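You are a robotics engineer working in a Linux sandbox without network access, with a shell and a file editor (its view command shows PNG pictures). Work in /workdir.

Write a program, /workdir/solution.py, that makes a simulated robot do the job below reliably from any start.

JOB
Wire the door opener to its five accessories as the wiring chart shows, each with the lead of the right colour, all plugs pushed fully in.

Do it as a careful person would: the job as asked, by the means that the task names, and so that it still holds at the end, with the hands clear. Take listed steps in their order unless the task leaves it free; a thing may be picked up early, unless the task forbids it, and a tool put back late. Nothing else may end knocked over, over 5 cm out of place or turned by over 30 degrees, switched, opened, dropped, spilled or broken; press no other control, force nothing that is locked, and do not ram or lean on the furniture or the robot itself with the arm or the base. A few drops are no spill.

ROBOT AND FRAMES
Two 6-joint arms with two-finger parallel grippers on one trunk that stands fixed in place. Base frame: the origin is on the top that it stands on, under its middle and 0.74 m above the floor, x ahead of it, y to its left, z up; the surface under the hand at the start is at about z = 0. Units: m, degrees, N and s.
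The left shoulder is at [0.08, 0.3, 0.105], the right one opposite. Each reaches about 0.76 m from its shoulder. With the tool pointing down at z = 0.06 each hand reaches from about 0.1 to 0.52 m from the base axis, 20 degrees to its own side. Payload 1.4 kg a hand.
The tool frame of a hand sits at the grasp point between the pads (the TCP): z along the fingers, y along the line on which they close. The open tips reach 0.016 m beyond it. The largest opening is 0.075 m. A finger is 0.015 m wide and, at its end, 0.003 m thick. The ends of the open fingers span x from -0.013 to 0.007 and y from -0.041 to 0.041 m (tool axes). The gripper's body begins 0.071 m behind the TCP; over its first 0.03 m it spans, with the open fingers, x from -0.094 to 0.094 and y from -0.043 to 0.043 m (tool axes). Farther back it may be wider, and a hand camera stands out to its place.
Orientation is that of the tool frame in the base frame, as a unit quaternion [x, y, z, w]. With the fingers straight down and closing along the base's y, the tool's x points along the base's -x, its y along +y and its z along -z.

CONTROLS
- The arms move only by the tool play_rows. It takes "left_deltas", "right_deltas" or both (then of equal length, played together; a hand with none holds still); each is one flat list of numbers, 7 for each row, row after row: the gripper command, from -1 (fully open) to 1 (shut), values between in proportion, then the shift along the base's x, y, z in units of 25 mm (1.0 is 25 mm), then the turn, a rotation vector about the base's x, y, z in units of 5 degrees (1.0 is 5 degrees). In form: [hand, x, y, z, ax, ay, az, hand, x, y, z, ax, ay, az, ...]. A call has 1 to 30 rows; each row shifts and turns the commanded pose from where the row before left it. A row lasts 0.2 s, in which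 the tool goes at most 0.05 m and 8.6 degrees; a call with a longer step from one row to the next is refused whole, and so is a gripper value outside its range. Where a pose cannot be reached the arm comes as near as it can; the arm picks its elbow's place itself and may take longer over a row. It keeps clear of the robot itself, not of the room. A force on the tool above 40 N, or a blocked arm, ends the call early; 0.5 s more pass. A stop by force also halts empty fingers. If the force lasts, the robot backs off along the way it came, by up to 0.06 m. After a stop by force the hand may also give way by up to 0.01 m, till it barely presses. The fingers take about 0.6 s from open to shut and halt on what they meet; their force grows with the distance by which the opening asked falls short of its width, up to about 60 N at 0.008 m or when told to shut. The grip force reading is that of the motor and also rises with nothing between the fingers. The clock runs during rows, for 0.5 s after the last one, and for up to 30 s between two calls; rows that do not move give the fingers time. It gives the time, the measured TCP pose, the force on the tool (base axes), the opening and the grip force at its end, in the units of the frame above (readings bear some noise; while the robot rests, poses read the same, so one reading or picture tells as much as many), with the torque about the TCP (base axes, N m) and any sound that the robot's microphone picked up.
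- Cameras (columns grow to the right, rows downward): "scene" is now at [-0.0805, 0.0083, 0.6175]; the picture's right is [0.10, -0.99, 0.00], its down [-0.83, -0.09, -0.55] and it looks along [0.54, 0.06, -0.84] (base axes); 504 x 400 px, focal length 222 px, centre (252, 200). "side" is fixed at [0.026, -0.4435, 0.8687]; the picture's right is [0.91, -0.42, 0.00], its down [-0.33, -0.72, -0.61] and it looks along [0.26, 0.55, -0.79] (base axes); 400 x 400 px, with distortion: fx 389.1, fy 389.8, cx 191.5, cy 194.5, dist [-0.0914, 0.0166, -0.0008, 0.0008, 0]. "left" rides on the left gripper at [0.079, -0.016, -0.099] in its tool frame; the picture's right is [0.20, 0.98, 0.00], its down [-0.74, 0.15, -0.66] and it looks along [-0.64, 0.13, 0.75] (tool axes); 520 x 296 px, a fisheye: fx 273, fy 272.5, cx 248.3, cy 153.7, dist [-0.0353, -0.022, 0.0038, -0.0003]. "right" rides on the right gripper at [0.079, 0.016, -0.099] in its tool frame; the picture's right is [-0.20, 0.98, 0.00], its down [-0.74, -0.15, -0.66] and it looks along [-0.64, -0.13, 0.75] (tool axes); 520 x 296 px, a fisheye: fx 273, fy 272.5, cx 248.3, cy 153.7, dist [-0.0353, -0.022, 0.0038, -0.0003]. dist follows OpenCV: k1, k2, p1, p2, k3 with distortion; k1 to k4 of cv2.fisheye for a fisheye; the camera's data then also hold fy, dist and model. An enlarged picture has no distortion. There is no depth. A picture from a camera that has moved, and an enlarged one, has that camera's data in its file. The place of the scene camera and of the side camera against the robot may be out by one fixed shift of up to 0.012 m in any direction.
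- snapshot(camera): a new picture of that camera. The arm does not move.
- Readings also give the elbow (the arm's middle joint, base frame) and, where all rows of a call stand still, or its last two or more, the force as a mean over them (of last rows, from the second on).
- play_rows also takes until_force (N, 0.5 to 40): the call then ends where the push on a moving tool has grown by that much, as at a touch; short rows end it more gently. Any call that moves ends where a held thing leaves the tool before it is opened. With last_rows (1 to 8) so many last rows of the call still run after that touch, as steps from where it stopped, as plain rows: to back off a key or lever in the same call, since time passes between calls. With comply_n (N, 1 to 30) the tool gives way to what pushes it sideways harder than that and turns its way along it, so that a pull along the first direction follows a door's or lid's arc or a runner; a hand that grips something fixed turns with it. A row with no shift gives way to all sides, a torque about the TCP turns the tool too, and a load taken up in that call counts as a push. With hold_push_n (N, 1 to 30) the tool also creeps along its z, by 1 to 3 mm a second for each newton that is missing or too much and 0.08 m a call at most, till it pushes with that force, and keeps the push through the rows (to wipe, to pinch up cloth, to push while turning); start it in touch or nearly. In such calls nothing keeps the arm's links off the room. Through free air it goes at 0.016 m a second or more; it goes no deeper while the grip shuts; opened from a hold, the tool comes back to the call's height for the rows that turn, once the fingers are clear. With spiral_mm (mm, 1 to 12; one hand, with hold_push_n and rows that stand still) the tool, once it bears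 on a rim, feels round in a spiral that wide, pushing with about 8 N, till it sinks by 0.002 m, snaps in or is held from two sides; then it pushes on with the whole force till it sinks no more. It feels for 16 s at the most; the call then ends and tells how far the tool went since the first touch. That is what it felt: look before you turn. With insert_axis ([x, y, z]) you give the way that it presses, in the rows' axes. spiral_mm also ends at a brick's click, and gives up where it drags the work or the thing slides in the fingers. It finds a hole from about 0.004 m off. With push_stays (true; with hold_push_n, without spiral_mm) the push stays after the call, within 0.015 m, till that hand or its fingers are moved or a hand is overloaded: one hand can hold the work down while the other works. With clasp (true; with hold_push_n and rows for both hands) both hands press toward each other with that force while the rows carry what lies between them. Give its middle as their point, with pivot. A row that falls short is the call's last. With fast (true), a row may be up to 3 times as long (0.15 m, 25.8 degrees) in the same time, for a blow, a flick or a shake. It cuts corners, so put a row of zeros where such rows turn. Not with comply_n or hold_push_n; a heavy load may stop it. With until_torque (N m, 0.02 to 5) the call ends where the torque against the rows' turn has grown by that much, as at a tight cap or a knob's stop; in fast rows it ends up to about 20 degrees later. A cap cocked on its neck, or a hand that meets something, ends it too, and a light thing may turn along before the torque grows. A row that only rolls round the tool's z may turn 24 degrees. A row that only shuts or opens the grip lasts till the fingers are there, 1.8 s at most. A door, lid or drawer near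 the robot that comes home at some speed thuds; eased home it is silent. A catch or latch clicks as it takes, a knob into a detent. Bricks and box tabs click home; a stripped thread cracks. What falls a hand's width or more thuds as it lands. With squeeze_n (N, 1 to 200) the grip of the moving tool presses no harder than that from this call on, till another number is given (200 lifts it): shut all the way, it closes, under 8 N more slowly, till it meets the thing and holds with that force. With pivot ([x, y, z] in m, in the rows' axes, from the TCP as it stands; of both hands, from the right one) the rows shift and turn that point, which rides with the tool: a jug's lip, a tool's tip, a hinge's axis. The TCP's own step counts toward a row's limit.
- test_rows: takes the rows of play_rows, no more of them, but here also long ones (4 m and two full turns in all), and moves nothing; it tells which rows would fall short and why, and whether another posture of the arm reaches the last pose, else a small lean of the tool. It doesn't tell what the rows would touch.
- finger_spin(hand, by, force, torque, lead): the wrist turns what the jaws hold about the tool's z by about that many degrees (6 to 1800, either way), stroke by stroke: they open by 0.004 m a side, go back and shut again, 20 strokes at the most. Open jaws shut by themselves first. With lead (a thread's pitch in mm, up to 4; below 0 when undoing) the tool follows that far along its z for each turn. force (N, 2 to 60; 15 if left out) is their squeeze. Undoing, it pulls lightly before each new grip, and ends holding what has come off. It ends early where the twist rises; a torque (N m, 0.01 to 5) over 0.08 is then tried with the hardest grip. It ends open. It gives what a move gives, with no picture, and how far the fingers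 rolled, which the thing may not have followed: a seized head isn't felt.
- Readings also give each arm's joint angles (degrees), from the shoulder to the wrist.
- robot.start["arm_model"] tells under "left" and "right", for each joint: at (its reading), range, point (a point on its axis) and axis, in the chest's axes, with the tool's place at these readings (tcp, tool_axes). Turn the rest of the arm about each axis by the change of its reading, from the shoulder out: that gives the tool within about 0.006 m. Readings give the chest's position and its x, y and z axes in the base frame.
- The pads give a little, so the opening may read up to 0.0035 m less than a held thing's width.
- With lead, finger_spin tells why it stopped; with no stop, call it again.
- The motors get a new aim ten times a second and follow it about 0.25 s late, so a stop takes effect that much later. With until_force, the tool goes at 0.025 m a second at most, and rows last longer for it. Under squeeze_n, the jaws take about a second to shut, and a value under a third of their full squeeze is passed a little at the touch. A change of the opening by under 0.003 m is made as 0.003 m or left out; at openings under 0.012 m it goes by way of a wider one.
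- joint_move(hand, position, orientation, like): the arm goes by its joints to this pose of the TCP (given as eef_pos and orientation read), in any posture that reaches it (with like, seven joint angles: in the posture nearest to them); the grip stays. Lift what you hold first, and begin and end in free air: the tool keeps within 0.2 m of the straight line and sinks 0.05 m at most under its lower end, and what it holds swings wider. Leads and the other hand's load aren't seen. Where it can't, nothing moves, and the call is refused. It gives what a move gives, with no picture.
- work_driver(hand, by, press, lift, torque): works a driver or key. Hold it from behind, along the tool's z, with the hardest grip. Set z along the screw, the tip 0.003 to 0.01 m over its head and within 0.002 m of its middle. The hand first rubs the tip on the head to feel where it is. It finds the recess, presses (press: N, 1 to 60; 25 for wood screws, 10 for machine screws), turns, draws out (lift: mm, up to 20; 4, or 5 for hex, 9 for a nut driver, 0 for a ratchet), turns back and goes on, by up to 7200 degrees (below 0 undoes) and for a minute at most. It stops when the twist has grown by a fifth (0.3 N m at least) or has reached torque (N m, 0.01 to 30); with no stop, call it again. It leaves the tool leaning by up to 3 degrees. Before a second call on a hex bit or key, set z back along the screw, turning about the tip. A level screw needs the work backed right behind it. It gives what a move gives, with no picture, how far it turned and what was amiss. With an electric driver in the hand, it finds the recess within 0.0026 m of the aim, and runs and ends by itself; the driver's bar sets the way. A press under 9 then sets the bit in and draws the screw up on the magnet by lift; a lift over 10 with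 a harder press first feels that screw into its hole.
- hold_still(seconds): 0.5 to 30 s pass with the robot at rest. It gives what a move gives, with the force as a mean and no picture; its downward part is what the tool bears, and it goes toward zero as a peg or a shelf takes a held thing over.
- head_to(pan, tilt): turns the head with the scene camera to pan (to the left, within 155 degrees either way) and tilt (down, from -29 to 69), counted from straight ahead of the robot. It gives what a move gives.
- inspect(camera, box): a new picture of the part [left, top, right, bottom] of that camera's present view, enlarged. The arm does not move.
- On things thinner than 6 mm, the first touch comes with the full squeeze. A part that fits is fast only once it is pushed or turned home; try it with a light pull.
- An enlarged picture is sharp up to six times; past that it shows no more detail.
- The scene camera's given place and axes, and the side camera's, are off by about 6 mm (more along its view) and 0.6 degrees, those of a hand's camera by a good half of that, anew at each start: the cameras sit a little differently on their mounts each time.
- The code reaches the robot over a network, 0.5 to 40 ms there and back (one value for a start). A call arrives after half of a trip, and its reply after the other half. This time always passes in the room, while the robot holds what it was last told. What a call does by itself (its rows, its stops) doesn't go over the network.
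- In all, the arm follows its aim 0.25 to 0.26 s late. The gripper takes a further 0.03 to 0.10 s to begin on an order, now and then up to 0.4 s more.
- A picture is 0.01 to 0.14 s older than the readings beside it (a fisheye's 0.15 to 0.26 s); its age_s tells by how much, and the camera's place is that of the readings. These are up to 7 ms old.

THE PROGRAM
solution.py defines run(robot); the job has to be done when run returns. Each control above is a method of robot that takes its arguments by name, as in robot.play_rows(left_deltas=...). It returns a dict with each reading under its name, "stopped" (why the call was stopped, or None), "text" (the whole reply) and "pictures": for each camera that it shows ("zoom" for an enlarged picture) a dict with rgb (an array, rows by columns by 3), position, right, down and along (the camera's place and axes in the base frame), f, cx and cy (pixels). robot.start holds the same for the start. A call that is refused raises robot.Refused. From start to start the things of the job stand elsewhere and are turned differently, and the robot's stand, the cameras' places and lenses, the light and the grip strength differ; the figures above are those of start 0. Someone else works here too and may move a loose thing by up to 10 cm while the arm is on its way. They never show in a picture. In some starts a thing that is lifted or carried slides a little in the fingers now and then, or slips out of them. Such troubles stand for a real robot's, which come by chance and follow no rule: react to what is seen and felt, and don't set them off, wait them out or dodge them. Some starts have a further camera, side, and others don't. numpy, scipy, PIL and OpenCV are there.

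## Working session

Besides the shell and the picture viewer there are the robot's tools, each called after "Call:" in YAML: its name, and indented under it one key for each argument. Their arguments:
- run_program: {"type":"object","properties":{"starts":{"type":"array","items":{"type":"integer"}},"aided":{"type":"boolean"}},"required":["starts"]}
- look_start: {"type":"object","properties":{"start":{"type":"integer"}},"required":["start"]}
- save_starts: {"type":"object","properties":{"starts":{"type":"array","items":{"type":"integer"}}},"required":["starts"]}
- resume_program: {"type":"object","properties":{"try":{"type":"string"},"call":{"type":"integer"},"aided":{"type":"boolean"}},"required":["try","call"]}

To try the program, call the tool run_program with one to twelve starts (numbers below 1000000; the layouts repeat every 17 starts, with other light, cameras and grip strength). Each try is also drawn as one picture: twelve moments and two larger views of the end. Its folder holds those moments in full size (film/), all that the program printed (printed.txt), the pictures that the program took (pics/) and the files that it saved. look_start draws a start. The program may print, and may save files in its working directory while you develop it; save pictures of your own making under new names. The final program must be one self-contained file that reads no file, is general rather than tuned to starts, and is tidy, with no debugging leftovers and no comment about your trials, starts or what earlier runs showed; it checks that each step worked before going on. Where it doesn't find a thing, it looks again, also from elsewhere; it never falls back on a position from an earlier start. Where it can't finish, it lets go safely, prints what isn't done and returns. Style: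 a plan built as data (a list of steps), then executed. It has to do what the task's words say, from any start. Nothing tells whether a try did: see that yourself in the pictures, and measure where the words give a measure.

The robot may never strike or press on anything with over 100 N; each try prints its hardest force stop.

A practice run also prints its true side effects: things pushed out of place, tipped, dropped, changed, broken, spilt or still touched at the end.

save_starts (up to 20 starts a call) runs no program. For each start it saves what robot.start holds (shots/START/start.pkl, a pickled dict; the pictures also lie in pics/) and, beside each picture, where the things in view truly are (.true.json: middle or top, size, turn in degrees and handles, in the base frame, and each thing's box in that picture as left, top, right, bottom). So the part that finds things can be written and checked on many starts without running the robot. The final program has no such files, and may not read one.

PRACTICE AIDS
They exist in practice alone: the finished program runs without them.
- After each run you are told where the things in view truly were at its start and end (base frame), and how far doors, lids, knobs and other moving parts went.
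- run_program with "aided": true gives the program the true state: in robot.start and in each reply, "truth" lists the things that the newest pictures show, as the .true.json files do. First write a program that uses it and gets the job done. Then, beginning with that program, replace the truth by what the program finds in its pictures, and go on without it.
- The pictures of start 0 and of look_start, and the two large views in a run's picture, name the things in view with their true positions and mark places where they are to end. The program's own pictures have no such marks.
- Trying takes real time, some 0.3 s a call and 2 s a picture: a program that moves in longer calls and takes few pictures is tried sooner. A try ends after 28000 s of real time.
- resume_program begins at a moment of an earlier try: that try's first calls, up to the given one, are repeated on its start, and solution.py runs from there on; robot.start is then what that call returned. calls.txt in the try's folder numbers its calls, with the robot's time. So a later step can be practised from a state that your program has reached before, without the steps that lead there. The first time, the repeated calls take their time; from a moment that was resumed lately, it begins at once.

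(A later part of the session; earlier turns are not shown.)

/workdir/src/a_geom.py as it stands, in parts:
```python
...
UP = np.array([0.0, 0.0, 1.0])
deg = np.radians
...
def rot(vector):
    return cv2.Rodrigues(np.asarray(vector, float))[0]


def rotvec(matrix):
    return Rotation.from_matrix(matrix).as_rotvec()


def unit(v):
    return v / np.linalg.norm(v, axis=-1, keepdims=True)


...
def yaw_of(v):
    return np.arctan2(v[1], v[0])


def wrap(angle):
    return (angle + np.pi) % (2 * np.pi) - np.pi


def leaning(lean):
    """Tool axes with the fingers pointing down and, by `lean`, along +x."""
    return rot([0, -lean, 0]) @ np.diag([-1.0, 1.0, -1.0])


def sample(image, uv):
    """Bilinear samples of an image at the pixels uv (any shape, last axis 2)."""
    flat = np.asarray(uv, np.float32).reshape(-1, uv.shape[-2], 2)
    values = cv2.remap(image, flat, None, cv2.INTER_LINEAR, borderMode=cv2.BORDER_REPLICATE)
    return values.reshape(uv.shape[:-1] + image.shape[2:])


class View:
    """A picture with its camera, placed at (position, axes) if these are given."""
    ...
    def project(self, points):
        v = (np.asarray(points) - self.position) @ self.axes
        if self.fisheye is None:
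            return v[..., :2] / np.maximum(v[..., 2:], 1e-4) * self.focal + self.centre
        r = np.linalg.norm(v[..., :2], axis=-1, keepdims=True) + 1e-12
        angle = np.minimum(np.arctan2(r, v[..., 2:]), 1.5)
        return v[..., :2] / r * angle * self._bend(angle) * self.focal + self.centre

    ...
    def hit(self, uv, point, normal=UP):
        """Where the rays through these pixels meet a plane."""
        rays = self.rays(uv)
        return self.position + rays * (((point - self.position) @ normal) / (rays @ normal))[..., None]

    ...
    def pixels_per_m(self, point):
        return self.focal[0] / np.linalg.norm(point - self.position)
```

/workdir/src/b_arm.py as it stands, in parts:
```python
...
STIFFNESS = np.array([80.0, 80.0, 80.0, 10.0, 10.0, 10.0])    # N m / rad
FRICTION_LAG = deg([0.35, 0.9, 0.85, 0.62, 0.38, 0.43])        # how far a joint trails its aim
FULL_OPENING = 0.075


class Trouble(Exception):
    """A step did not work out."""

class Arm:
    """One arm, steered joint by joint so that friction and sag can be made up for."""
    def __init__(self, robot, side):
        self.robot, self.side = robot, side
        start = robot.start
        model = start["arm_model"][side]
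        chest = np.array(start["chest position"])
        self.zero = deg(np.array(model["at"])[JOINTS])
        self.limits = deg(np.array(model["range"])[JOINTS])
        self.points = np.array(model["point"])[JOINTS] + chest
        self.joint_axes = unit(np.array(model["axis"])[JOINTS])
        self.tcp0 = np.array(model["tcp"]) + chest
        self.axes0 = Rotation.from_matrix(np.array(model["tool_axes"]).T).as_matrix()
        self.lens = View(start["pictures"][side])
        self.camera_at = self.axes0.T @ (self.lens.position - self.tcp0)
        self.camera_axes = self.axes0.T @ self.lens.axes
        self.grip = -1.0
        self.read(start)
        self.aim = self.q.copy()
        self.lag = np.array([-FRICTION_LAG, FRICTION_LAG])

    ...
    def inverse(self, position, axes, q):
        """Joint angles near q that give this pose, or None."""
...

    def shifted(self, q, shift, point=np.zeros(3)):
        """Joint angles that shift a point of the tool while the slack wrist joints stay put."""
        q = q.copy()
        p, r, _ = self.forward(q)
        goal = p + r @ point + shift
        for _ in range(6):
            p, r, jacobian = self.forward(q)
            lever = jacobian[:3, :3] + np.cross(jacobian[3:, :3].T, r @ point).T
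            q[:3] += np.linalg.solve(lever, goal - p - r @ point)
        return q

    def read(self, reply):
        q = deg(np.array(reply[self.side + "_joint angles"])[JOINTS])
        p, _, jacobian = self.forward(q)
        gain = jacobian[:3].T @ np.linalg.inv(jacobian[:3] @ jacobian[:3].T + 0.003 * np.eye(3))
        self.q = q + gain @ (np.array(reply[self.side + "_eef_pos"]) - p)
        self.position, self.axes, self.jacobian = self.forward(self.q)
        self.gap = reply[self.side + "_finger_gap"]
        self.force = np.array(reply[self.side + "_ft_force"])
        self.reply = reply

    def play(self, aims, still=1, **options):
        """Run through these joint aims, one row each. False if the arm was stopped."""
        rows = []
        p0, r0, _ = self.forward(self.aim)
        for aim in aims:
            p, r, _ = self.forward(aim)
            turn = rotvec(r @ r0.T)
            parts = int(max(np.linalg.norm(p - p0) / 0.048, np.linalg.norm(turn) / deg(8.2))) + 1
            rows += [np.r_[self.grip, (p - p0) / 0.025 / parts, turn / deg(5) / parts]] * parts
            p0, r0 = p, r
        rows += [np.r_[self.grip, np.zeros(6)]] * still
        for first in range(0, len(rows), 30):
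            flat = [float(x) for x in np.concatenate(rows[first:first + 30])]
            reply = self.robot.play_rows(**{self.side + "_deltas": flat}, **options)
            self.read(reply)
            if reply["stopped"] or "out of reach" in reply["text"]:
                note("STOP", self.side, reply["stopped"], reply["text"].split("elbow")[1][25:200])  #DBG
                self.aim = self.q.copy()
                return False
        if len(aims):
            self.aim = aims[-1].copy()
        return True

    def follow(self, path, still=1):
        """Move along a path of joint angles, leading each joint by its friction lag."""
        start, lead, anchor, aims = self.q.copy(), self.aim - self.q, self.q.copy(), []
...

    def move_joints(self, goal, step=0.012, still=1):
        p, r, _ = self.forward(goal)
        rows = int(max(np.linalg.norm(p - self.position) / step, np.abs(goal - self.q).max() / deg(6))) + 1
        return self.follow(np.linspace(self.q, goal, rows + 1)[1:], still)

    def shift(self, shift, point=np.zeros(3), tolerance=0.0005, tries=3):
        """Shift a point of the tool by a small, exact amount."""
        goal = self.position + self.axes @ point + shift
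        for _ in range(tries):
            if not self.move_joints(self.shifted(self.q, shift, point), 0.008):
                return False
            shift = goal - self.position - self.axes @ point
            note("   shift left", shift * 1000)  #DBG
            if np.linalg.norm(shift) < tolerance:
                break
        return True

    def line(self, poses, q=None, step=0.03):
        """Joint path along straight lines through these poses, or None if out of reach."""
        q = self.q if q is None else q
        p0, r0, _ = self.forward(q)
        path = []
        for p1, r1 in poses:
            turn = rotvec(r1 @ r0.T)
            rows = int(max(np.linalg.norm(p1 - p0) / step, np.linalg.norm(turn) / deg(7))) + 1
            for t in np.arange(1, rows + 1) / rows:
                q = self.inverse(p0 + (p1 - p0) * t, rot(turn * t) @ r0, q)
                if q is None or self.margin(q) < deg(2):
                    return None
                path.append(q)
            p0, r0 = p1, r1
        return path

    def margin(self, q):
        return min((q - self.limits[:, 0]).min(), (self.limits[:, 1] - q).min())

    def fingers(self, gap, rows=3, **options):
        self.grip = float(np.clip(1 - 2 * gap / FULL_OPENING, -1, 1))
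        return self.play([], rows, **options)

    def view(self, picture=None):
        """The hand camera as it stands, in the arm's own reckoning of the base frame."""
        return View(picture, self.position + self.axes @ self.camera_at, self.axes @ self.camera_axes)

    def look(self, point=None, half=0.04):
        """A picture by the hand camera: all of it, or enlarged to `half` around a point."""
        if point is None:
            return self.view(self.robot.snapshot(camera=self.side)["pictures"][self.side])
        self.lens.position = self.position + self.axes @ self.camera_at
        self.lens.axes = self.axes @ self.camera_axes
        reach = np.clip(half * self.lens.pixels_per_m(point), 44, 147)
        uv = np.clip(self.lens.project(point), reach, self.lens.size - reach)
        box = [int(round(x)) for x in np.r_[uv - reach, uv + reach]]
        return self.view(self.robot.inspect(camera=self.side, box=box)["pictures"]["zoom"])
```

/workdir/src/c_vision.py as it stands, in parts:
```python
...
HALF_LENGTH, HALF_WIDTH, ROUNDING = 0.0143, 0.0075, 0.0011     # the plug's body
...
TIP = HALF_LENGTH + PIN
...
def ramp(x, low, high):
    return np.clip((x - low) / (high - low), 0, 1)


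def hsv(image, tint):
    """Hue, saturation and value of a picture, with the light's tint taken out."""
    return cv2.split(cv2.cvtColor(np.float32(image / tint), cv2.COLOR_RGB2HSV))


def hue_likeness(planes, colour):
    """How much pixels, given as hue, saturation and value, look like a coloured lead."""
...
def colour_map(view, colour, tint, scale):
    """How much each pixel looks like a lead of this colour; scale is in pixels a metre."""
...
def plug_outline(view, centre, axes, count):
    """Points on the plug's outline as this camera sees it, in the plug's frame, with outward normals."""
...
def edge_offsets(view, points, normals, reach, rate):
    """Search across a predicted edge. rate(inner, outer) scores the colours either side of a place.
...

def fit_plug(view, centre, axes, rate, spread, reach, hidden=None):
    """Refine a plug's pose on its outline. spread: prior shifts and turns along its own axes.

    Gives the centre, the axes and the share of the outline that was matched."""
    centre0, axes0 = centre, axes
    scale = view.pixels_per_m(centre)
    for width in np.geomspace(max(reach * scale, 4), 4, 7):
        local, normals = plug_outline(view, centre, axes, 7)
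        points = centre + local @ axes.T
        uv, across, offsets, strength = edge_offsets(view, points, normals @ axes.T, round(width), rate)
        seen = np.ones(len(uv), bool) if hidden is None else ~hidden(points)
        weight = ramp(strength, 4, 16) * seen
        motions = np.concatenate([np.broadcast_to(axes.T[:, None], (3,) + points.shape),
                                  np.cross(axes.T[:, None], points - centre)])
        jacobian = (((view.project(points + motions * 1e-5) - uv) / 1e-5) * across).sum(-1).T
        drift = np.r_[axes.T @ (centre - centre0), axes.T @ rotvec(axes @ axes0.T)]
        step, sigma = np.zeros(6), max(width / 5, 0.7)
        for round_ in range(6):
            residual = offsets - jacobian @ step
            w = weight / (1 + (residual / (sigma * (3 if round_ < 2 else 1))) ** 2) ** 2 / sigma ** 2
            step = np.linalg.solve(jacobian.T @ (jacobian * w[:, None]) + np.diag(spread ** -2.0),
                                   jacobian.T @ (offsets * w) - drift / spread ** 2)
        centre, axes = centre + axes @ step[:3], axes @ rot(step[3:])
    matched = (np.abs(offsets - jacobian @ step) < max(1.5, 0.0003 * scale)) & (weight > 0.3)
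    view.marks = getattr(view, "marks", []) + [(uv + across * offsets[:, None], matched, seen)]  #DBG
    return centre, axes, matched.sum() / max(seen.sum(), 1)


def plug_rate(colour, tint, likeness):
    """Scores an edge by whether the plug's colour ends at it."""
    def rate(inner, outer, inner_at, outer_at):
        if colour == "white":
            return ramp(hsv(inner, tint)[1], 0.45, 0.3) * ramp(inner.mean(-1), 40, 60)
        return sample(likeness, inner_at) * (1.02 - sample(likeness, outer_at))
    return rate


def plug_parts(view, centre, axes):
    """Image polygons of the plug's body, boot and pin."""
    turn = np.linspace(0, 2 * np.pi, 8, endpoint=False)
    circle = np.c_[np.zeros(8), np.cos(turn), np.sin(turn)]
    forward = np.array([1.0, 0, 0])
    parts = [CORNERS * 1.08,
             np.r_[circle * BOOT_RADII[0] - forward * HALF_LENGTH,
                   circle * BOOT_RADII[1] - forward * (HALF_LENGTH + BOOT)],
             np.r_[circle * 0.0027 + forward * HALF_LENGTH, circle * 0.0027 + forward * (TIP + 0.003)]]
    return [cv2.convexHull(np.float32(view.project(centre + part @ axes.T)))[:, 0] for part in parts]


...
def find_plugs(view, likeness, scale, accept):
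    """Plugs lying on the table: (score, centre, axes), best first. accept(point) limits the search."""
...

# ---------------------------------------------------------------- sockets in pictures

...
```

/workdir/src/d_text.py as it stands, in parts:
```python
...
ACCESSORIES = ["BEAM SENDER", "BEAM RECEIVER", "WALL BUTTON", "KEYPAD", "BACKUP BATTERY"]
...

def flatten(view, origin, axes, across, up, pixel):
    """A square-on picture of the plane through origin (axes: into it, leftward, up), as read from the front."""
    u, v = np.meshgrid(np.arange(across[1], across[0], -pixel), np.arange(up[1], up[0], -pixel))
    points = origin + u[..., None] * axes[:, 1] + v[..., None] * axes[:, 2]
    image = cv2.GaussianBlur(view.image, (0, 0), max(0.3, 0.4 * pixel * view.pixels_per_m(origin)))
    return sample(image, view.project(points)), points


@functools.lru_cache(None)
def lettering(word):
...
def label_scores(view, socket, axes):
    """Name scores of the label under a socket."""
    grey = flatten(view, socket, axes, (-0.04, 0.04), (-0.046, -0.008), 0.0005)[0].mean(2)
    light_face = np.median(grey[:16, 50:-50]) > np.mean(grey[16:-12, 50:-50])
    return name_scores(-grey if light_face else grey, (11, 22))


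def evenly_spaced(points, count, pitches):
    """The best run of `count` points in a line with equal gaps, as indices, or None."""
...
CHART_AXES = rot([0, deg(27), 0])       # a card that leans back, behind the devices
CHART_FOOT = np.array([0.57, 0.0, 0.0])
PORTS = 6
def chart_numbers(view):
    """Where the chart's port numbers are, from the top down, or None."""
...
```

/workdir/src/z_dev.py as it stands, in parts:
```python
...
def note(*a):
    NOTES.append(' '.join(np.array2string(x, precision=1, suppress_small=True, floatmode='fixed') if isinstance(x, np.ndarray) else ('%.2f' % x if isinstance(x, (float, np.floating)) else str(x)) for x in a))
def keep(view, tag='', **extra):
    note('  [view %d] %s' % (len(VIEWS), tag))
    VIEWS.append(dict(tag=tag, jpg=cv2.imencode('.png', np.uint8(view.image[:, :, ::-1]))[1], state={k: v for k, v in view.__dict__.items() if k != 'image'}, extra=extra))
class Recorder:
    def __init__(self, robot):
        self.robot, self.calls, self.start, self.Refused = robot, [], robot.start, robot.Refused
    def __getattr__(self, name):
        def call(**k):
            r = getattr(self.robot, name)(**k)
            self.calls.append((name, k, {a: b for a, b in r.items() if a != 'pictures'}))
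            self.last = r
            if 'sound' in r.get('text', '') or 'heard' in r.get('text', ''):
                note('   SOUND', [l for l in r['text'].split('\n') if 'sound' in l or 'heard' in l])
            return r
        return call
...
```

View /workdir/v/a.png

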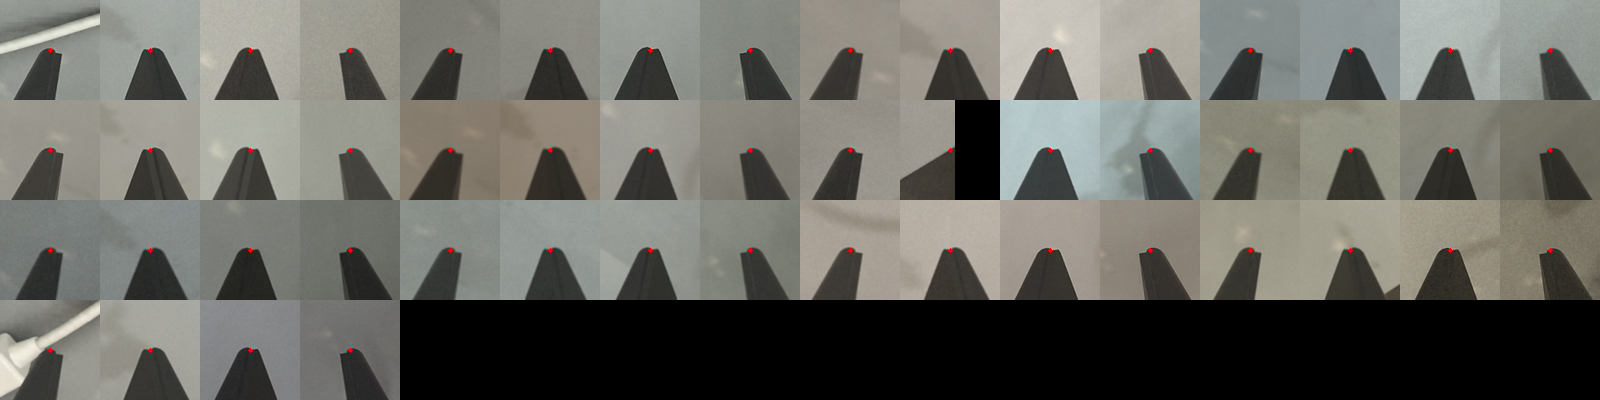

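```bash
cd /workdir && python3 - <<'E'
s=open('src/b_arm.py').read()
s=s.replace('''FULL_OPENING = 0.075
''','''FULL_OPENING = 0.075
FINGERTIP = np.array([0.0058, 0.0, 0.016])                     # the fingers' ends, in the tool frame
RAISED = deg([0, 15, 75, 65, 90, 0])
PARKED = deg([-85, 15, 75, 60, 90, 0])
''')
s=s.replace('''        self.side = robot, side''','''        self.side = robot, side''')
s=s.replace('''        self.grip = -1.0
        self.read(start)''','''        self.outward = 1.0 if side == "left" else -1.0
        self.tint = np.ones(3)
        self.grip = -1.0
        self.snapped = False
        self.read(start)''')
s=s.replace('''    def shifted(self''','''    def solve(self, position, axes):
        """A comfortable posture for this pose, or None."""
        wrist = position - 0.2 * axes[:, 2] - self.points[0]
        q = self.inverse(position, axes, np.r_[-self.outward * yaw_of(wrist), deg([10, 110, 40, 90, 0])])
        if q is None or np.hypot(*wrist[:2]) < 0.085:
            return None
        q[5] = wrap(q[5])
        return q if self.margin(q) > deg(5) and q[2] > deg(35) else None

    def shifted(self''')
s=s.replace('''        self.force = np.array(reply[self.side + "_ft_force"])
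        self.reply = reply
''','''        self.snapped |= "snap" in reply.get("text", "")
        self.force = np.array(reply[self.side + "_ft_force"])  #DBG
        self.reply = reply  #DBG
''')
s=s.replace('''note("STOP", self.side, reply["stopped"], reply["text"].split("elbow")[1][25:200])''','''note("STOP", self.side, reply["text"].split("head pan")[1][20:300].replace("\\n", " | "))''')
a=s.index('    def move_joints'); b=s.index('    def shift(self')
s=s[:a]+'''    def between(self, postures, step):
        """Joint path through these postures, in rows of about `step` metres."""
        path = []
        for q0, q1 in zip([self.q] + postures, postures):
            (p0, r0, _), (p1, r1, _) = self.forward(q0), self.forward(q1)
            turn = max(np.abs(q1 - q0).max(), np.linalg.norm(rotvec(r1 @ r0.T)))
            rows = int(max(np.linalg.norm(p1 - p0) / step, turn / deg(6))) + 1
            path += list(np.linspace(q0, q1, rows + 1)[1:])
        return path

    def move(self, path, still=2):
        if path is None or not self.follow(path, still):
            raise Trouble(f"the {self.side} arm could not make its move")

'''+s[b:]
s=s.replace('''            if not self.move_joints(self.shifted(self.q, shift, point), 0.008):
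                return False
''','''            self.move(self.between([self.shifted(self.q, shift, point)], 0.008), 1)
''').replace('''                break
        return True

    def line''','''                break

    def line''')
s=s.replace('''    def fingers(self, gap, rows=3, **options):
        self.grip = float(np.clip(1 - 2 * gap / FULL_OPENING, -1, 1))
        return self.play([], rows, **options)

    def view(self, picture=None):
        """The hand camera as it stands, in the arm's own reckoning of the base frame."""
        return View(picture, self.position + self.axes @ self.camera_at, self.axes @ self.camera_axes)

    def look(self, point=None, half=0.04):
        """A picture by the hand camera: all of it, or enlarged to `half` around a point."""
        if point is None:
            return self.view(self.robot.snapshot(camera=self.side)["pictures"][self.side])
''','''    def push(self, force, point):
        """Press a point of the tool straight ahead with this force, by winding up the soft joints.

        Where the wrist would be overtaxed, a downward part takes the load off it."""
        lever = self.jacobian[:3] + np.cross(self.jacobian[3:].T, self.axes @ point).T
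        excess = max(abs(lever[:, 3] @ force) - WRIST_TORQUE, 0.0)
        force = force - UP * min(excess / abs(lever[2, 3]), 0.5 * np.linalg.norm(force))
        self.play(np.linspace(self.aim, self.q + lever.T @ force / STIFFNESS, 4)[1:], 2)

    def relax(self):
        """Stop pressing."""
        self.play(np.linspace(self.aim, self.q, 5)[1:], 1)
        self.play([self.q], 1)

    def fingers(self, gap, rows=3):
        """Ask for this opening; with no rows it is taken up during the next move."""
        self.grip = float(np.clip(1 - 2 * gap / FULL_OPENING, -1, 1))
        self.play([], rows)

    def behind_fingers(self, points):
        """Which of these points the fingers hide from the hand camera."""
        sight = (points - self.position) @ self.axes - self.camera_at
        hidden = np.zeros(points.shape[:-1], bool)
        for face in (-0.008, -0.005, -0.002, 0.0003, None, 0.003):
            y = -self.outward * (self.gap / 2 - face) if face is not None and face < 0.001 else None
            y = self.outward * (self.gap / 2 + (face or 0.0007)) if y is None else y
            share = (y - self.camera_at[1]) / (sight[..., 1] + 1e-9)
            x, _, z = np.moveaxis(self.camera_at + sight * share[..., None], -1, 0)
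            hidden |= ((share > 0) & (share < 1) & (z < 0.0145 + 0.42 * x)
                       & (x < 0.017 - 0.55 * z) & (x > 0.6 * z - 0.018))
        return hidden

    def look(self, point, half):
        """The hand camera's view of `half` metres around a point, in the arm's own reckoning of the base frame."""
''')
s=s.replace('''        return self.view(self.robot.inspect(camera=self.side, box=box)["pictures"]["zoom"])''','''        reply = self.robot.inspect(camera=self.side, box=box)
        self.snapped |= "snap" in reply["text"]
        return View(reply["pictures"]["zoom"], self.lens.position, self.lens.axes)''')
a=s.index('        for face in (-0.008'); b=s.index('            share = (y')
s=s[:a]+'''        near, far = self.gap / 2 + np.array([-0.0003, 0.002, 0.005, 0.008]), self.gap / 2 + np.array([0.0007, 0.003])
        for y in self.outward * np.r_[-near, far]:
'''+s[b:]
s=s.replace("FULL_OPENING = 0.075\n","WRIST_TORQUE = 4.8                                             # N m that the wrist can bear\nFULL_OPENING = 0.075\n")
open('src/b_arm.py','w').write(s)

s=open('src/c_vision.py').read()
a=s.index('# ---------------------------------------------------------------- sockets in pictures')
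s=s[:a]+'''def search_plug(view, centre, axes, likeness, reach):
    """The plug-shaped outline of the right colour that lies near this pose: (score, centre, axes)."""
    blurred = cv2.GaussianBlur(np.log(view.image + 20), (0, 0), 0.0006 * view.pixels_per_m(centre))
    slopes = np.dstack(np.gradient(blurred, axis=(1, 0))) * 0.001 * view.pixels_per_m(centre)
    inside = np.array([[x, y, HALF_WIDTH] for x in (-0.01, 0, 0.01) for y in (-0.004, 0.004)])
    steps = np.arange(-reach, reach + 1e-6, 0.0015)
    places = centre + np.array(list(itertools.product(steps, steps, (-0.005, 0, 0.005))))
    best = (0.0, centre, axes)
    for turn in deg(np.arange(-24, 25, 6)):
        turned = rot(UP * turn) @ axes
        local, normals = (part @ turned.T for part in plug_outline(view, centre, turned, 2))
        across = unit(view.project(centre + local + normals * 1e-4) - view.project(centre + local))
        slope = sample(slopes, view.project(places[:, None] + local))
        normal = np.linalg.norm(slope[..., :3] * across[:, :1] + slope[..., 3:] * across[:, 1:], axis=-1)
        edges = ramp(normal, 0.01, 0.09) * (normal / (np.linalg.norm(slope, axis=-1) + 1e-6)) ** 4
        scores = edges.mean(1) * ramp(sample(likeness, view.project(places[:, None] + inside @ turned.T)).mean(1), 0, 0.7)
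        if scores.max() > best[0]:
            best = (scores.max(), places[scores.argmax()], turned)
    return best


def behind_plug(view, centre, axes, points):
    """Which of these points the plug hides from the camera."""
    mask = np.zeros(view.image.shape[:2], np.uint8)
    for polygon in plug_parts(view, centre, axes)[:2]:
        cv2.fillConvexPoly(mask, np.int32(polygon), 1)
    width = int(0.002 * view.pixels_per_m(centre)) | 1
    return sample(cv2.dilate(mask, np.ones((width, width))), view.project(points)) > 0


# ---------------------------------------------------------------- sockets and fingers in pictures

RING_RADIUS, HOLE_RADIUS = 0.00807, 0.0033


def find_rings(view, origin, axes, across, up, hidden=None, pixel=0.0007):
    """Socket rings on the plane through origin (axes: into it, leftward, up): (score, point), best first."""
    flat, points = flatten(view, origin, axes, across, up, pixel)
    flat, uv = flat.mean(2), view.project(points)
    shown = np.float32(view.inside(uv) if hidden is None else view.inside(uv) & ~hidden(points))
    best = np.zeros_like(flat)
    for scale in (0.86, 1.0, 1.16):
        half = int(RING_RADIUS * scale / pixel)
        radius = np.hypot(*np.mgrid[-half:half + 1, -half:half + 1]) * pixel / scale
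        disc = np.float32(radius < 0.007) / (radius < 0.007).sum()
        pattern = np.float32(ramp(radius, 0.0028, 0.0044))
        share = cv2.filter2D(shown, -1, disc)
        f, ff, p, pp, fp = (cv2.filter2D(shown * image, -1, disc * kernel) / (share + 1e-6) for image, kernel in
                            ((flat, 1), (flat ** 2, 1), (1, pattern), (1, pattern ** 2), (flat, pattern)))
        match = (fp - f * p) / ((np.sqrt(np.abs(ff - f * f)) + 2) * (np.sqrt(np.abs(pp - p * p)) + 0.002))
        best = np.maximum(best, match * (share > 0.45))
    peaks = (best > 0.78) & (best == cv2.dilate(best, np.ones((15, 15))))
    return sorted(zip(best[peaks], points[peaks]), key=lambda f: -f[0])


def fit_ring(view, centre, axes, spread, reach, hidden=None):
    """Refine a socket on its ring's rim. spread: prior shift across and along the line of sight, and tilt.

    Gives the centre, the axes and the share of the rim that was matched."""
    turn = np.linspace(0, 2 * np.pi, 72, endpoint=False)
    circle = np.c_[np.zeros(72), np.cos(turn), np.sin(turn)]
    sight = unit(centre - view.position)
    prior = np.eye(5) / spread[2] ** 2
    prior[:3, :3] = (np.eye(3) - np.outer(sight, sight)) / spread[0] ** 2 + np.outer(sight, sight) / spread[1] ** 2
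    scale, drift = view.pixels_per_m(centre), np.zeros(5)

    def rate(inner, outer, *_):
        return ramp(inner.min(-1) / (outer.min(-1) + 1), 1.0, 1.15)

    for width in np.geomspace(max(reach * scale, 4), 4, 5):
        normals = circle @ axes.T
        points = centre + normals * RING_RADIUS
        uv, across, offsets, strength = edge_offsets(view, points, normals, round(width), rate)
        seen = np.ones(len(uv), bool) if hidden is None else ~hidden(points)
        weight = ramp(strength, 3, 12) * seen
        motions = np.concatenate([np.broadcast_to(np.eye(3)[:, None], (3,) + points.shape),
                                  np.cross(axes.T[1:, None], points - centre)])
        step, residual = robust_step(view, points, motions, across, offsets, weight, width, prior, drift)
        centre, axes, drift = centre + step[:3], axes @ rot([0, *step[3:]]), drift + step
    matched = (np.abs(residual) < max(1.5, 0.0003 * scale)) & (weight > 0.1)
    view.marks = getattr(view, "marks", []) + [(uv + across * offsets[:, None], matched, seen)]  #DBG
    return centre, axes, matched.mean()


def find_fingertips(view, expected, direction):
    """The point midway between the two fingertips, which stand dark against the table, or None."""
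    value = cv2.GaussianBlur(view.image.max(2), (0, 0), 1.0)
    dark = value < (np.percentile(value, 10) + np.percentile(value, 60)) / 2
    _, labels = cv2.connectedComponents(cv2.morphologyEx(np.uint8(dark), cv2.MORPH_OPEN, np.ones((3, 3))))
    pixels, rays = np.argwhere(labels)[:, ::-1], []
    for tip in expected:
        root = pixels[np.argmin(np.linalg.norm(pixels - view.project(tip - 0.03 * direction), axis=1))]
        finger = np.argwhere(labels == labels[root[1], root[0]])[:, ::-1]
        along = finger @ unit(view.project(tip) - view.project(tip - 0.01 * direction))
        rays.append(view.rays(finger[along > along.max() - 0.0006 * view.pixels_per_m(tip)].mean(0)))
    ends = np.linalg.lstsq(np.c_[-rays[0], rays[1]], expected[1] - expected[0], rcond=None)[0][:, None] * rays
    middle = view.position + ends.mean(0)
    skew = np.linalg.norm(ends[1] - ends[0] - expected[1] + expected[0])
    return middle if skew < 0.0012 and np.linalg.norm(middle - expected.mean(0)) < 0.016 else None
'''
a=s.index('def fit_plug'); b=s.index('def plug_rate')
s=s[:a]+'''def robust_step(view, points, motions, across, offsets, weight, width, prior, drift):
    """The mix of these motions that best brings an outline onto its edges, and what is left over."""
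    jacobian = ((view.project(points + motions * 1e-5) - view.project(points)) / 1e-5 * across).sum(-1).T
    residual, sigma = offsets, max(width / 5, 0.7)
    for slack in (3, 3, 1, 1, 1, 1):
        w = weight / (1 + (residual / (sigma * slack)) ** 2) ** 2 / sigma ** 2
        step = np.linalg.solve(jacobian.T @ (jacobian * w[:, None]) + prior, jacobian.T @ (offsets * w) - prior @ drift)
        residual = offsets - jacobian @ step
    return step, residual


def fit_plug(view, centre, axes, rate, spread, reach, hidden=None):
    """Refine a plug's pose on its outline. spread: prior shifts and turns along its own axes.

    Gives the centre, the axes and the share of the outline that was matched."""
    scale, prior, drift = view.pixels_per_m(centre), np.diag(np.array(spread) ** -2.0), np.zeros(6)
    for width in np.geomspace(max(reach * scale, 4), 4, 7):
        local, normals = plug_outline(view, centre, axes, 7)
        points = centre + local @ axes.T
        uv, across, offsets, strength = edge_offsets(view, points, normals @ axes.T, round(width), rate)
        seen = np.ones(len(uv), bool) if hidden is None else ~hidden(points)
        weight = ramp(strength, 4, 16) * seen
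        motions = np.concatenate([np.broadcast_to(axes.T[:, None], (3,) + points.shape),
                                  np.cross(axes.T[:, None], points - centre)])
        step, residual = robust_step(view, points, motions, across, offsets, weight, width, prior, drift)
        centre, axes, drift = centre + axes @ step[:3], axes @ rot(step[3:]), drift + step
    matched = (np.abs(residual) < max(1.5, 0.0003 * scale)) & (weight > 0.3)
    view.marks = getattr(view, "marks", []) + [(uv + across * offsets[:, None], matched, seen)]  #DBG
    return centre, axes, matched.sum() / max(seen.sum(), 1)


'''+s[b:]
a=s.index('def plug_rate'); b=s.index('def plug_parts')
s=s[:a]+'''def close_up_likeness(view, colour, tint):
    """A colour map for the hand's own shadow, where a white plug is no brighter than the table."""
    planes = hsv(cv2.GaussianBlur(view.image, (0, 0), 0.7), tint)
    if colour == "white":
        return np.float32(ramp(planes[1], 0.45, 0.3) * ramp(planes[2], 40, 60))
    return hue_likeness(planes, colour)


def plug_rate(colour, likeness):
    """Scores an edge by whether the plug's colour ends at it."""
    def rate(_inner, _outer, inner_at, outer_at):
        return sample(likeness, inner_at) * (1.0 if colour == "white" else 1.02 - sample(likeness, outer_at))
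    return rate


'''+s[b:]
open('src/c_vision.py','w').write(s)

# flatten belongs with the geometry
t=open('src/d_text.py').read()
a=t.index('def flatten'); b=t.index('@functools')
flat=t[a:b]; open('src/d_text.py','w').write(t[:a]+t[b:])
g=open('src/a_geom.py').read().rstrip()+'\n\n\n'+flat.rstrip()+'\n'
open('src/a_geom.py','w').write(g)
E
cat > src/e_bench.py <<'E'


# ---------------------------------------------------------------- the bench, by the head camera

SOCKET_HEIGHT = 0.045
HEAD_POSES = [(0, 50), (20, 56), (-20, 56), (0, 42)]
TILES = [np.array([0.34, y, 0.0]) for y in (0.42, 0.14, -0.14, -0.42)]
NEAR_TILES = [np.array([0.14, y, 0.0]) for y in (0.46, 0.15, -0.15, -0.46)]


def distinct(found, apart):
    """The best of (score, point, ...) findings that lie together."""
    found = sorted(found, key=lambda f: -f[0])
    return [f for i, f in enumerate(found) if all(np.linalg.norm(f[1] - g[1]) > apart for g in found[:i])]


class Bench:
    """The chart, the row of devices with their sockets, and the plugs that lie loose."""

    def __init__(self, robot):
        self.robot = robot
        self.head_poses = itertools.cycle(HEAD_POSES)
        self.whole = self.tint = self.origin = self.axes = self.span = None
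        self.sockets, self.chart = {}, []

    def turn_head(self):
        """Look from the next of the head's poses."""
        pan, tilt = next(self.head_poses)
        self.robot.head_to(pan=pan, tilt=tilt)
        self.whole = View(self.robot.snapshot(camera="scene")["pictures"]["scene"])
        table = np.array(list(itertools.product(np.linspace(0.15, 0.38, 20), np.linspace(-0.25, 0.25, 30), [0])))
        tint = np.median(sample(self.whole.image, self.whole.project(table)), 0)
        self.tint = tint / tint.mean()

    def look(self, point, half):
        whole = self.whole
        depth = (point - whole.position) @ whole.axes[:, 2]
        reach = whole.size / 2 * np.clip(2 * half * whole.focal[0] / depth / whole.size[0], 1 / 6, 1)
        uv = np.clip(whole.project(point), reach, whole.size - reach)
        box = [int(round(x)) for x in np.r_[uv - reach, uv + reach]]
        view = View(self.robot.inspect(camera="scene", box=box)["pictures"]["zoom"])
        keep(view, "scene")  #DBG
        return view

    def search(self, attempt, what):
        """Try to find something from each of the head's poses."""
        for _ in HEAD_POSES:
            if self.whole is not None and attempt():
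                return
            self.turn_head()
        if not attempt():
            raise Trouble(f"could not find {what}")

    def read_chart(self):
        numbers = chart_numbers(self.whole)
        if numbers is None:
            numbers = chart_numbers(self.look(CHART_FOOT + CHART_AXES[:, 2] * 0.18, 0.45))
        if numbers is not None:
            view = self.look(numbers.mean(0) - CHART_AXES[:, 1] * 0.16, 0.27)
            closer = chart_numbers(view)
            self.chart = read_chart(view, numbers if closer is None else closer, self.tint) or []
        return bool(self.chart)

    def find_sockets(self):
        """Find the opener's ports, numbered from the left, and name the other sockets by their labels."""
        rings = []
        for tile in TILES:
            view = self.look(tile, 0.21)
            origin = np.array([0.43, tile[1], SOCKET_HEIGHT])
            for score, point in find_rings(view, origin, np.eye(3), (-0.22, 0.22), (-0.09, 0.09)):
                uv = view.project(point)
                off_centre = abs(uv[0] / view.size[0] - 0.5)
                if score > 0.85 and off_centre < 0.42:
                    rings.append((score - 0.1 * off_centre, view.hit(uv, UP * SOCKET_HEIGHT), view))
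        rings = distinct(rings, 0.008)
        points = np.array([ring[1] for ring in rings])
        run = evenly_spaced(points, PORTS, (0.036, 0.044))
        if run is None:
            return False
        ports = sorted(points[run], key=lambda p: -p[1])
        self.origin = np.mean(ports, 0) * [1, 1, 0]
        self.axes = rot(UP * (yaw_of(ports[0] - ports[-1]) - np.pi / 2))
        others = [ring for i, ring in enumerate(rings) if i not in run and abs(self.local(ring[1])[0]) < 0.012]
        if len(others) < len(ACCESSORIES):
            return False
        scores = np.array([label_scores(view, point, self.axes) for _, point, view in others])
        chosen, names = linear_sum_assignment(scores, maximize=True)
        if scores[chosen, names].min() < 0.7:
            return False
        self.sockets = {f"port {n + 1}": point for n, point in enumerate(ports)}
        self.sockets.update({ACCESSORIES[n]: others[i][1] for i, n in zip(chosen, names)})
        along = [self.local(point)[1] for point in self.sockets.values()]
        self.span = (min(along) - 0.047, max(along) + 0.037)
        return True

    def local(self, points):
        """Depth behind the devices' faces, place along their row, and height."""
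        return (points - self.origin) @ self.axes

    def on_open_table(self, point):
        depth, along, _ = self.local(point)
        at_devices = depth > -0.005 and self.span[0] - 0.02 < along < self.span[1] + 0.02
        return not at_devices and abs(point[1]) < 0.57 and 0.0 < point[0] < 0.6

    def loose_plugs(self, colour, count, near):
        """Up to `count` loose plugs of this colour as (centre, axes), looked for first around `near`."""
        found = []
        tiles = [np.r_[0.33, near[1], 0.0]] + sorted(TILES, key=lambda t: abs(t[1] - near[1])) + NEAR_TILES
        for tile in tiles:
            view = self.look(tile, 0.21)
            scale = view.pixels_per_m(tile)
            found += find_plugs(view, colour_map(view, colour, self.tint, scale), scale, self.on_open_table)
            found = distinct(found, 0.014)
            if sum(score > 0.6 for score, _, _ in found) >= count:
                break
        note("loose", colour, *[x for f in found for x in (f[0], f[1] * 1000, np.degrees(yaw_of(f[2][:, 0])))])  #DBG
        return [(centre, axes) for _, centre, axes in found[:count]]

    def plugged(self, wanted):
        """Which of these sockets (name: colour) show a plug of that colour standing out of them."""
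        shown = set()
        for tile in TILES:
            view = self.look(tile, 0.21)
            for name, colour in wanted.items():
                top = [self.sockets[name] + self.axes @ [-x, y, HALF_WIDTH] for x in (0.008, 0.014, 0.02)
                       for y in (-0.003, 0.003)]
                uv = view.project(np.array(top))
                likeness = colour_map(view, colour, self.tint, view.pixels_per_m(tile))
                if view.inside(uv, 12).all() and sample(likeness, uv).mean() > 0.4:
                    shown.add(name)
        return shown
E
cat > src/f_job.py <<'E'


# ---------------------------------------------------------------- the job

LEAN = deg(30)                                  # keeps the hand's body off the devices
PINCH = np.array([-0.0095, 0.0, -0.0052])       # where the fingertips go, in the plug's frame
OPENING, RELEASE = 0.032, 0.025
HOVER, BEHIND = np.array([-0.02, 0.0, 0.05]), np.array([-0.018, 0.0, 0.008])
CARRY_HEIGHT = 0.075
PUSHES = (14, 20, 24, 28, 31, 34, 37, 40, 44)
NUDGES = [(0, 0), (0, 0), (0, -1.5), (0, 1.5), (1.5, 0), (-1.5, 0)]     # mm, leftward and up
ATTEMPTS = 4

Grasp = collections.namedtuple("Grasp", "lean flipped setback")
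PLUGGING = Grasp(LEAN, False, 0.0)
SHIFTING = [PLUGGING] + [Grasp(deg(lean), flipped, setback) for setback in (0.0, 0.012)
                         for lean, flipped in ((15, False), (3, False), (15, True), (3, True), (30, True), (30, False))]


def hand_hull():
    """Points on the outside of the open hand and its camera, in the tool frame."""
    points = []
    for z in np.arange(0.016, -0.072, -0.008):
        front, rear = max(0.6 * z - 0.018, (z - 0.0135) / 0.42), 0.016 - 0.55 * z
        thickness = max(0.0062 - 0.2 * z, min(0.002 - 0.7 * z, 0.028))
        for x, y in ((front, 0.0), (rear, 0.0), (0.0, thickness)):
            points += [[x, side * (OPENING / 2 + y), z] for side in (-1, 1)]
    points += itertools.product(np.linspace(-0.094, 0.094, 5), (-0.043, 0, 0.043), (-0.071, -0.101))
    points += itertools.product((0.1,), (-0.035, 0, 0.035), (-0.09, -0.125))
    return np.array(points)


HULL = hand_hull()


def tool_pose(centre, axes, grasp):
    """Where the tool stands when it holds a plug that lies at this pose."""
    level = rot(UP * (yaw_of(axes[:, 0]) + np.pi * grasp.flipped))
    rise = np.arcsin(axes[2, 0]) * (-1 if grasp.flipped else 1)
    tool = level @ leaning(min(grasp.lean + rise, deg(36)))
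    tips = centre + axes[:, 0] * (0.0 if grasp.flipped else PINCH[0]) - axes[:, 0] * grasp.setback + UP * PINCH[2]
    return tips - tool @ FINGERTIP, tool


class Held:
    """A plug between the fingers: its centre and axes in the tool frame."""

    def __init__(self, arm, colour, centre, axes):
        self.arm, self.colour = arm, colour
        self.centre = arm.axes.T @ (centre - arm.position) * [1, 0, 1]
        forward = unit(arm.axes.T @ axes[:, 0] * [1, 0, 1])
        sideways = np.array([0.0, np.sign(arm.axes[:, 1] @ axes[:, 1]), 0.0])
        self.axes = np.c_[forward, sideways, np.cross(forward, sideways)]
        self.taken = self.centre, self.axes

    @property
    def tip(self):
        return self.centre + self.axes[:, 0] * TIP

    def pose(self):
        return self.arm.position + self.arm.axes @ self.centre, self.arm.axes @ self.axes

    def tool_for(self, centre, axes):
        """The tool pose that brings the plug to this pose."""
        tool = axes @ self.axes.T
        return centre - tool @ self.centre, tool

    def check(self, view):
        """Measure where the plug sits in the fingers now."""
        arm = self.arm
        if arm.gap < 0.0125:
            raise Trouble(f"the {self.colour} plug slipped out of the fingers")
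        rate = plug_rate(self.colour, close_up_likeness(view, self.colour, arm.tint))
        start = arm.position + arm.axes @ self.taken[0], arm.axes @ self.taken[1]
        centre, axes, match = fit_plug(view, *start, rate, [0.0006, 0.0006, 0.0006, 0.01, 0.012, 0.01], 0.0015,
                                       arm.behind_fingers)
        if match < 0.6:
            slid = fit_plug(view, *start, rate, [0.004, 0.0006, 0.004, 0.01, 0.15, 0.01], 0.005, arm.behind_fingers)
            note("   slid?", match, slid[2])  #DBG
            if slid[2] > match + 0.1:
                centre, axes, match = slid
                self.taken = arm.axes.T @ (centre - arm.position), arm.axes.T @ axes
        self.centre, self.axes = arm.axes.T @ (centre - arm.position), arm.axes.T @ axes
        note("   held", self.centre * 1000, np.degrees(rotvec(leaning(LEAN) @ self.axes)), match)  #DBG

    def hides(self, view):
        return lambda points: self.arm.behind_fingers(points) | behind_plug(view, *self.pose(), points)


class Job:
    def __init__(self, robot):
        self.arms = [Arm(robot, side) for side in ("left", "right")]
        self.bench = Bench(robot)
        self.sighted = {arm: {} for arm in self.arms}   # socket: (centre, axes) as that arm reckons them
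        self.seated = {}                                # socket: colour
        self.last_seen = {}                             # colour: where its loose plugs lay
        self.held = None

    # ------------------------------------------------ getting about

    def offset(self, arm, point):
        """What to add to a place seen by the head to get it as this arm reckons."""
        sockets, sighted = self.bench.sockets, self.sighted[arm]
        if not sighted:
            return np.zeros(3)
        name = min(sighted, key=lambda n: np.linalg.norm(sockets[n] - point))
        return sighted[name][0] - sockets[name]

    def room(self, arm, q):
        """The hand's distance from the devices, the seated plugs and the robot's own feet."""
        position, axes, _ = arm.forward(q)
        hull = position + HULL @ axes.T
        feet = [(other.points[0], 0.05) for other in self.arms] + [(np.zeros(3), 0.04)]
        room = min(np.linalg.norm(hull[:, :2] - foot[:2], axis=1).min() - radius for foot, radius in feet)
        bench = self.bench
        boxes = [([0, bench.span[0], 0], [0.13, bench.span[1], 0.105])]
        for name, socket in bench.sockets.items():
            along = bench.local(socket)[1]
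            if name in self.seated:
                boxes.append(([-0.032, along - 0.008, 0.037], [0, along + 0.008, 0.053]))
            if name.startswith("BEAM"):
                boxes.append(([-0.014, along - 0.013, 0.06], [0, along + 0.013, 0.088]))
        low, high = np.array(boxes).transpose(1, 0, 2)[:, :, None]
        local = bench.local(hull - self.offset(arm, position))
        return min(room, np.linalg.norm(np.maximum(np.maximum(low - local, local - high), 0), axis=-1).min())

    def travel(self, arm, goal):
        """Bring an empty hand to this posture, high enough to clear everything."""
        if goal is None:
            raise Trouble(f"out of the {arm.side} arm's reach")
        for other in self.arms:
            if other is not arm and goal is not PARKED:
                self.park(other)
        spare = min(0.015, self.room(arm, arm.q), self.room(arm, goal)) - 0.002
        for height in (0.095, 0.13, 0.16, 0.2):
            ends = [arm.shifted(q, UP * max(height - arm.forward(q)[0][2], 0)) for q in (arm.q, goal)]
            path = arm.between(ends + [goal], 0.035)
            if all(self.room(arm, q) >= spare and arm.forward(q)[0][2] > 0.05 for q in path[1:-1]):
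                break
        arm.move(path)

    def park(self, arm):
        if np.abs(arm.q - PARKED).max() > deg(8):
            self.travel(arm, PARKED)

    # ------------------------------------------------ getting ready

    def ready_arm(self, arm):
        """Find the hand camera's true place from the fingertips, then swing out of the head's view."""
        arm.fingers(0.04, 0)
        arm.move(arm.between([RAISED], 0.035), 0)
        for turn in (-28, -42, -16, -55):
            arm.move(arm.between([deg([turn, 0, 100, 78, 90, 0])], 0.035))
            middle = arm.position + arm.axes @ FINGERTIP
            view = arm.look(middle, 0.035)
            expected = middle + np.outer([-1, 1], arm.axes[:, 1]) * (arm.gap / 2 + 0.0015)
            found = find_fingertips(view, expected, arm.axes[:, 2])
            keep(view, "tips")  #DBG
            if found is not None:
                break
        arm.move(arm.between([PARKED], 0.035), 0)
        if found is None:
            raise Trouble(f"could not make out the {arm.side} fingertips")
        tool = view.axes @ arm.camera_axes.T
        arm.camera_at = arm.camera_at + tool.T @ (middle - found)
        note("mount", arm.side, tool.T @ (middle - found) * 1000)  #DBG
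        tint = np.median(view.image[:view.size[1] // 3].reshape(-1, 3), 0)
        arm.tint = tint / tint.mean()

    def survey(self):
        self.bench.search(self.bench.read_chart, "a readable wiring chart")
        self.bench.search(self.bench.find_sockets, "all the sockets")
        note(self.bench.chart, *[x for n, p in self.bench.sockets.items() for x in (n, p * 1000)])  #DBG

    def sight(self, arm, name):
        """Measure a socket with the empty hand, from nearly the posture in which it will be served."""
        if name in self.sighted[arm]:
            return
        sockets = self.bench.sockets
        if name not in ACCESSORIES and not self.sighted[arm]:
            # Ports look alike: take bearings on a lone socket first.
            self.sight(arm, min(ACCESSORIES, key=lambda n: np.linalg.norm(sockets[n] - (sockets[name] + arm.points[0]) / 2)))
        guess, axes = sockets[name] + self.offset(arm, sockets[name]), self.bench.axes
        reach = 0.045 if name in ACCESSORIES else 0.026
        arm.fingers(0.05, 0)
        for stand in ([-0.075, 0, 0.025], [-0.09, 0.015, 0.04], [-0.09, -0.015, 0.02]):
            self.travel(arm, arm.solve(guess + axes @ stand, axes @ leaning(LEAN)))
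            view = arm.look(guess, reach + 0.003)
            rings = find_rings(view, guess, axes, (-reach, reach), (-0.035, 0.035), arm.behind_fingers)
            fits = [fit_ring(view, point, axes, (0.005, 0.02, 0.08), 0.002) for _, point in rings[:3]]
            keep(view, "sight " + name)  #DBG
            note("sight", name, *[x for f in fits for x in ((f[0] - guess) * 1000, np.degrees(rotvec(f[1])), f[2])])  #DBG
            fits = [f for f in fits if f[2] > 0.8 and abs((f[0] - guess) @ axes[:, 1]) < reach - 0.008]
            if fits:
                self.sighted[arm][name] = max(fits, key=lambda f: f[2])[:2]
                return
        raise Trouble(f"could not make out the socket of {name}")

    # ------------------------------------------------ taking and laying down plugs

    def can_take(self, arm, centre, axes, grasp):
        """Whether the hand gets to a plug that lies at this pose (as the head sees it)."""
        position, tool = tool_pose(centre + self.offset(arm, centre), axes, grasp)
        q = arm.solve(position, tool)
        if q is None:
            return False
        level = rot(UP * yaw_of(-tool[:, 0]))
        return all(self.room(arm, arm.shifted(q, level @ way)) > 0.003 for way in (np.zeros(3), BEHIND, HOVER))

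    def can_serve(self, arm, name):
        socket = self.bench.sockets[name]
        return (np.linalg.norm(socket - arm.points[0]) < 0.56
                and arm.solve(*tool_pose(socket - self.bench.axes[:, 0] * TIP, self.bench.axes, PLUGGING)) is not None)

    def take(self, arm, colour, centre, axes, grasp):
        """Home in on a plug with the hand camera, come at it from behind, grip it and lift it."""
        def posture(way):
            position, tool = tool_pose(centre, axes, grasp)
            q = arm.solve(position, tool)
            return None if q is None else arm.shifted(q, rot(UP * yaw_of(-tool[:, 0])) @ way)

        def find(reach):
            view = arm.look(centre, reach + 0.022)
            likeness = close_up_likeness(view, colour, arm.tint)
            score, *pose = search_plug(view, centre, rot(UP * yaw_of(axes[:, 0])), likeness, reach)
            *pose, match = fit_plug(view, *pose, plug_rate(colour, likeness), [0.005] * 3 + [0.1, 0.07, 0.1], 0.002,
                                    arm.behind_fingers)
            keep(view, "find " + colour, guess=(centre, axes), tint=arm.tint)  #DBG
            note("find", score, (pose[0] - centre) * 1000, pose[0] * 1000, np.degrees(rotvec(pose[1])), match)  #DBG
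            if score < 0.3 or match < 0.45:
                raise Trouble(f"the {colour} plug is not where it was seen")
            return pose

        def track():
            view = arm.look(centre, 0.028)
            rate = plug_rate(colour, close_up_likeness(view, colour, arm.tint))
            *pose, match = fit_plug(view, centre, axes, rate, [0.003] * 3 + [0.04] * 3, 0.003, arm.behind_fingers)
            keep(view, "track " + colour, guess=(centre, axes), tint=arm.tint)  #DBG
            note("track", (pose[0] - centre) * 1000, np.degrees(rotvec(pose[1])), match)  #DBG
            return pose if match > 0.55 else find(0.012)

        centre = centre + self.offset(arm, centre)
        arm.fingers(OPENING, 0)
        self.travel(arm, posture(HOVER))
        centre, axes = find(0.027)
        behind = posture(BEHIND)
        if behind is None:
            raise Trouble(f"the {colour} plug lies out of reach")
        arm.move(arm.between([arm.shifted(behind, UP * 0.025), behind], 0.012))
        centre, axes = track()
        for attempt in range(3):
            error = tool_pose(centre, axes, grasp)[0] - arm.position
            if attempt and abs(error[2]) < 0.002 and np.linalg.norm(error) < 0.003:
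                break
            arm.shift(error, tries=1)
            centre, axes = track()
        arm.fingers(0.0, 5)
        self.held = Held(arm, colour, centre, axes)
        note("grip", arm.gap * 1000, self.held.centre * 1000, np.degrees(rotvec(leaning(LEAN) @ self.held.axes)))  #DBG
        if not (0.004 if grasp.setback else 0.0128) < arm.gap < 0.0158:
            raise Trouble(f"the grip on the {colour} plug is not clean")

    def carry(self, arm, centre, axes, height):
        """Carry the held plug, in front of the devices, to just above and then to this pose."""
        held, bench = self.held, self.bench
        start, start_axes = held.pose()
        offset = self.offset(arm, start)
        away = bench.axes[:, 0] * max(bench.local(start - offset)[0] + 0.065, 0.008)
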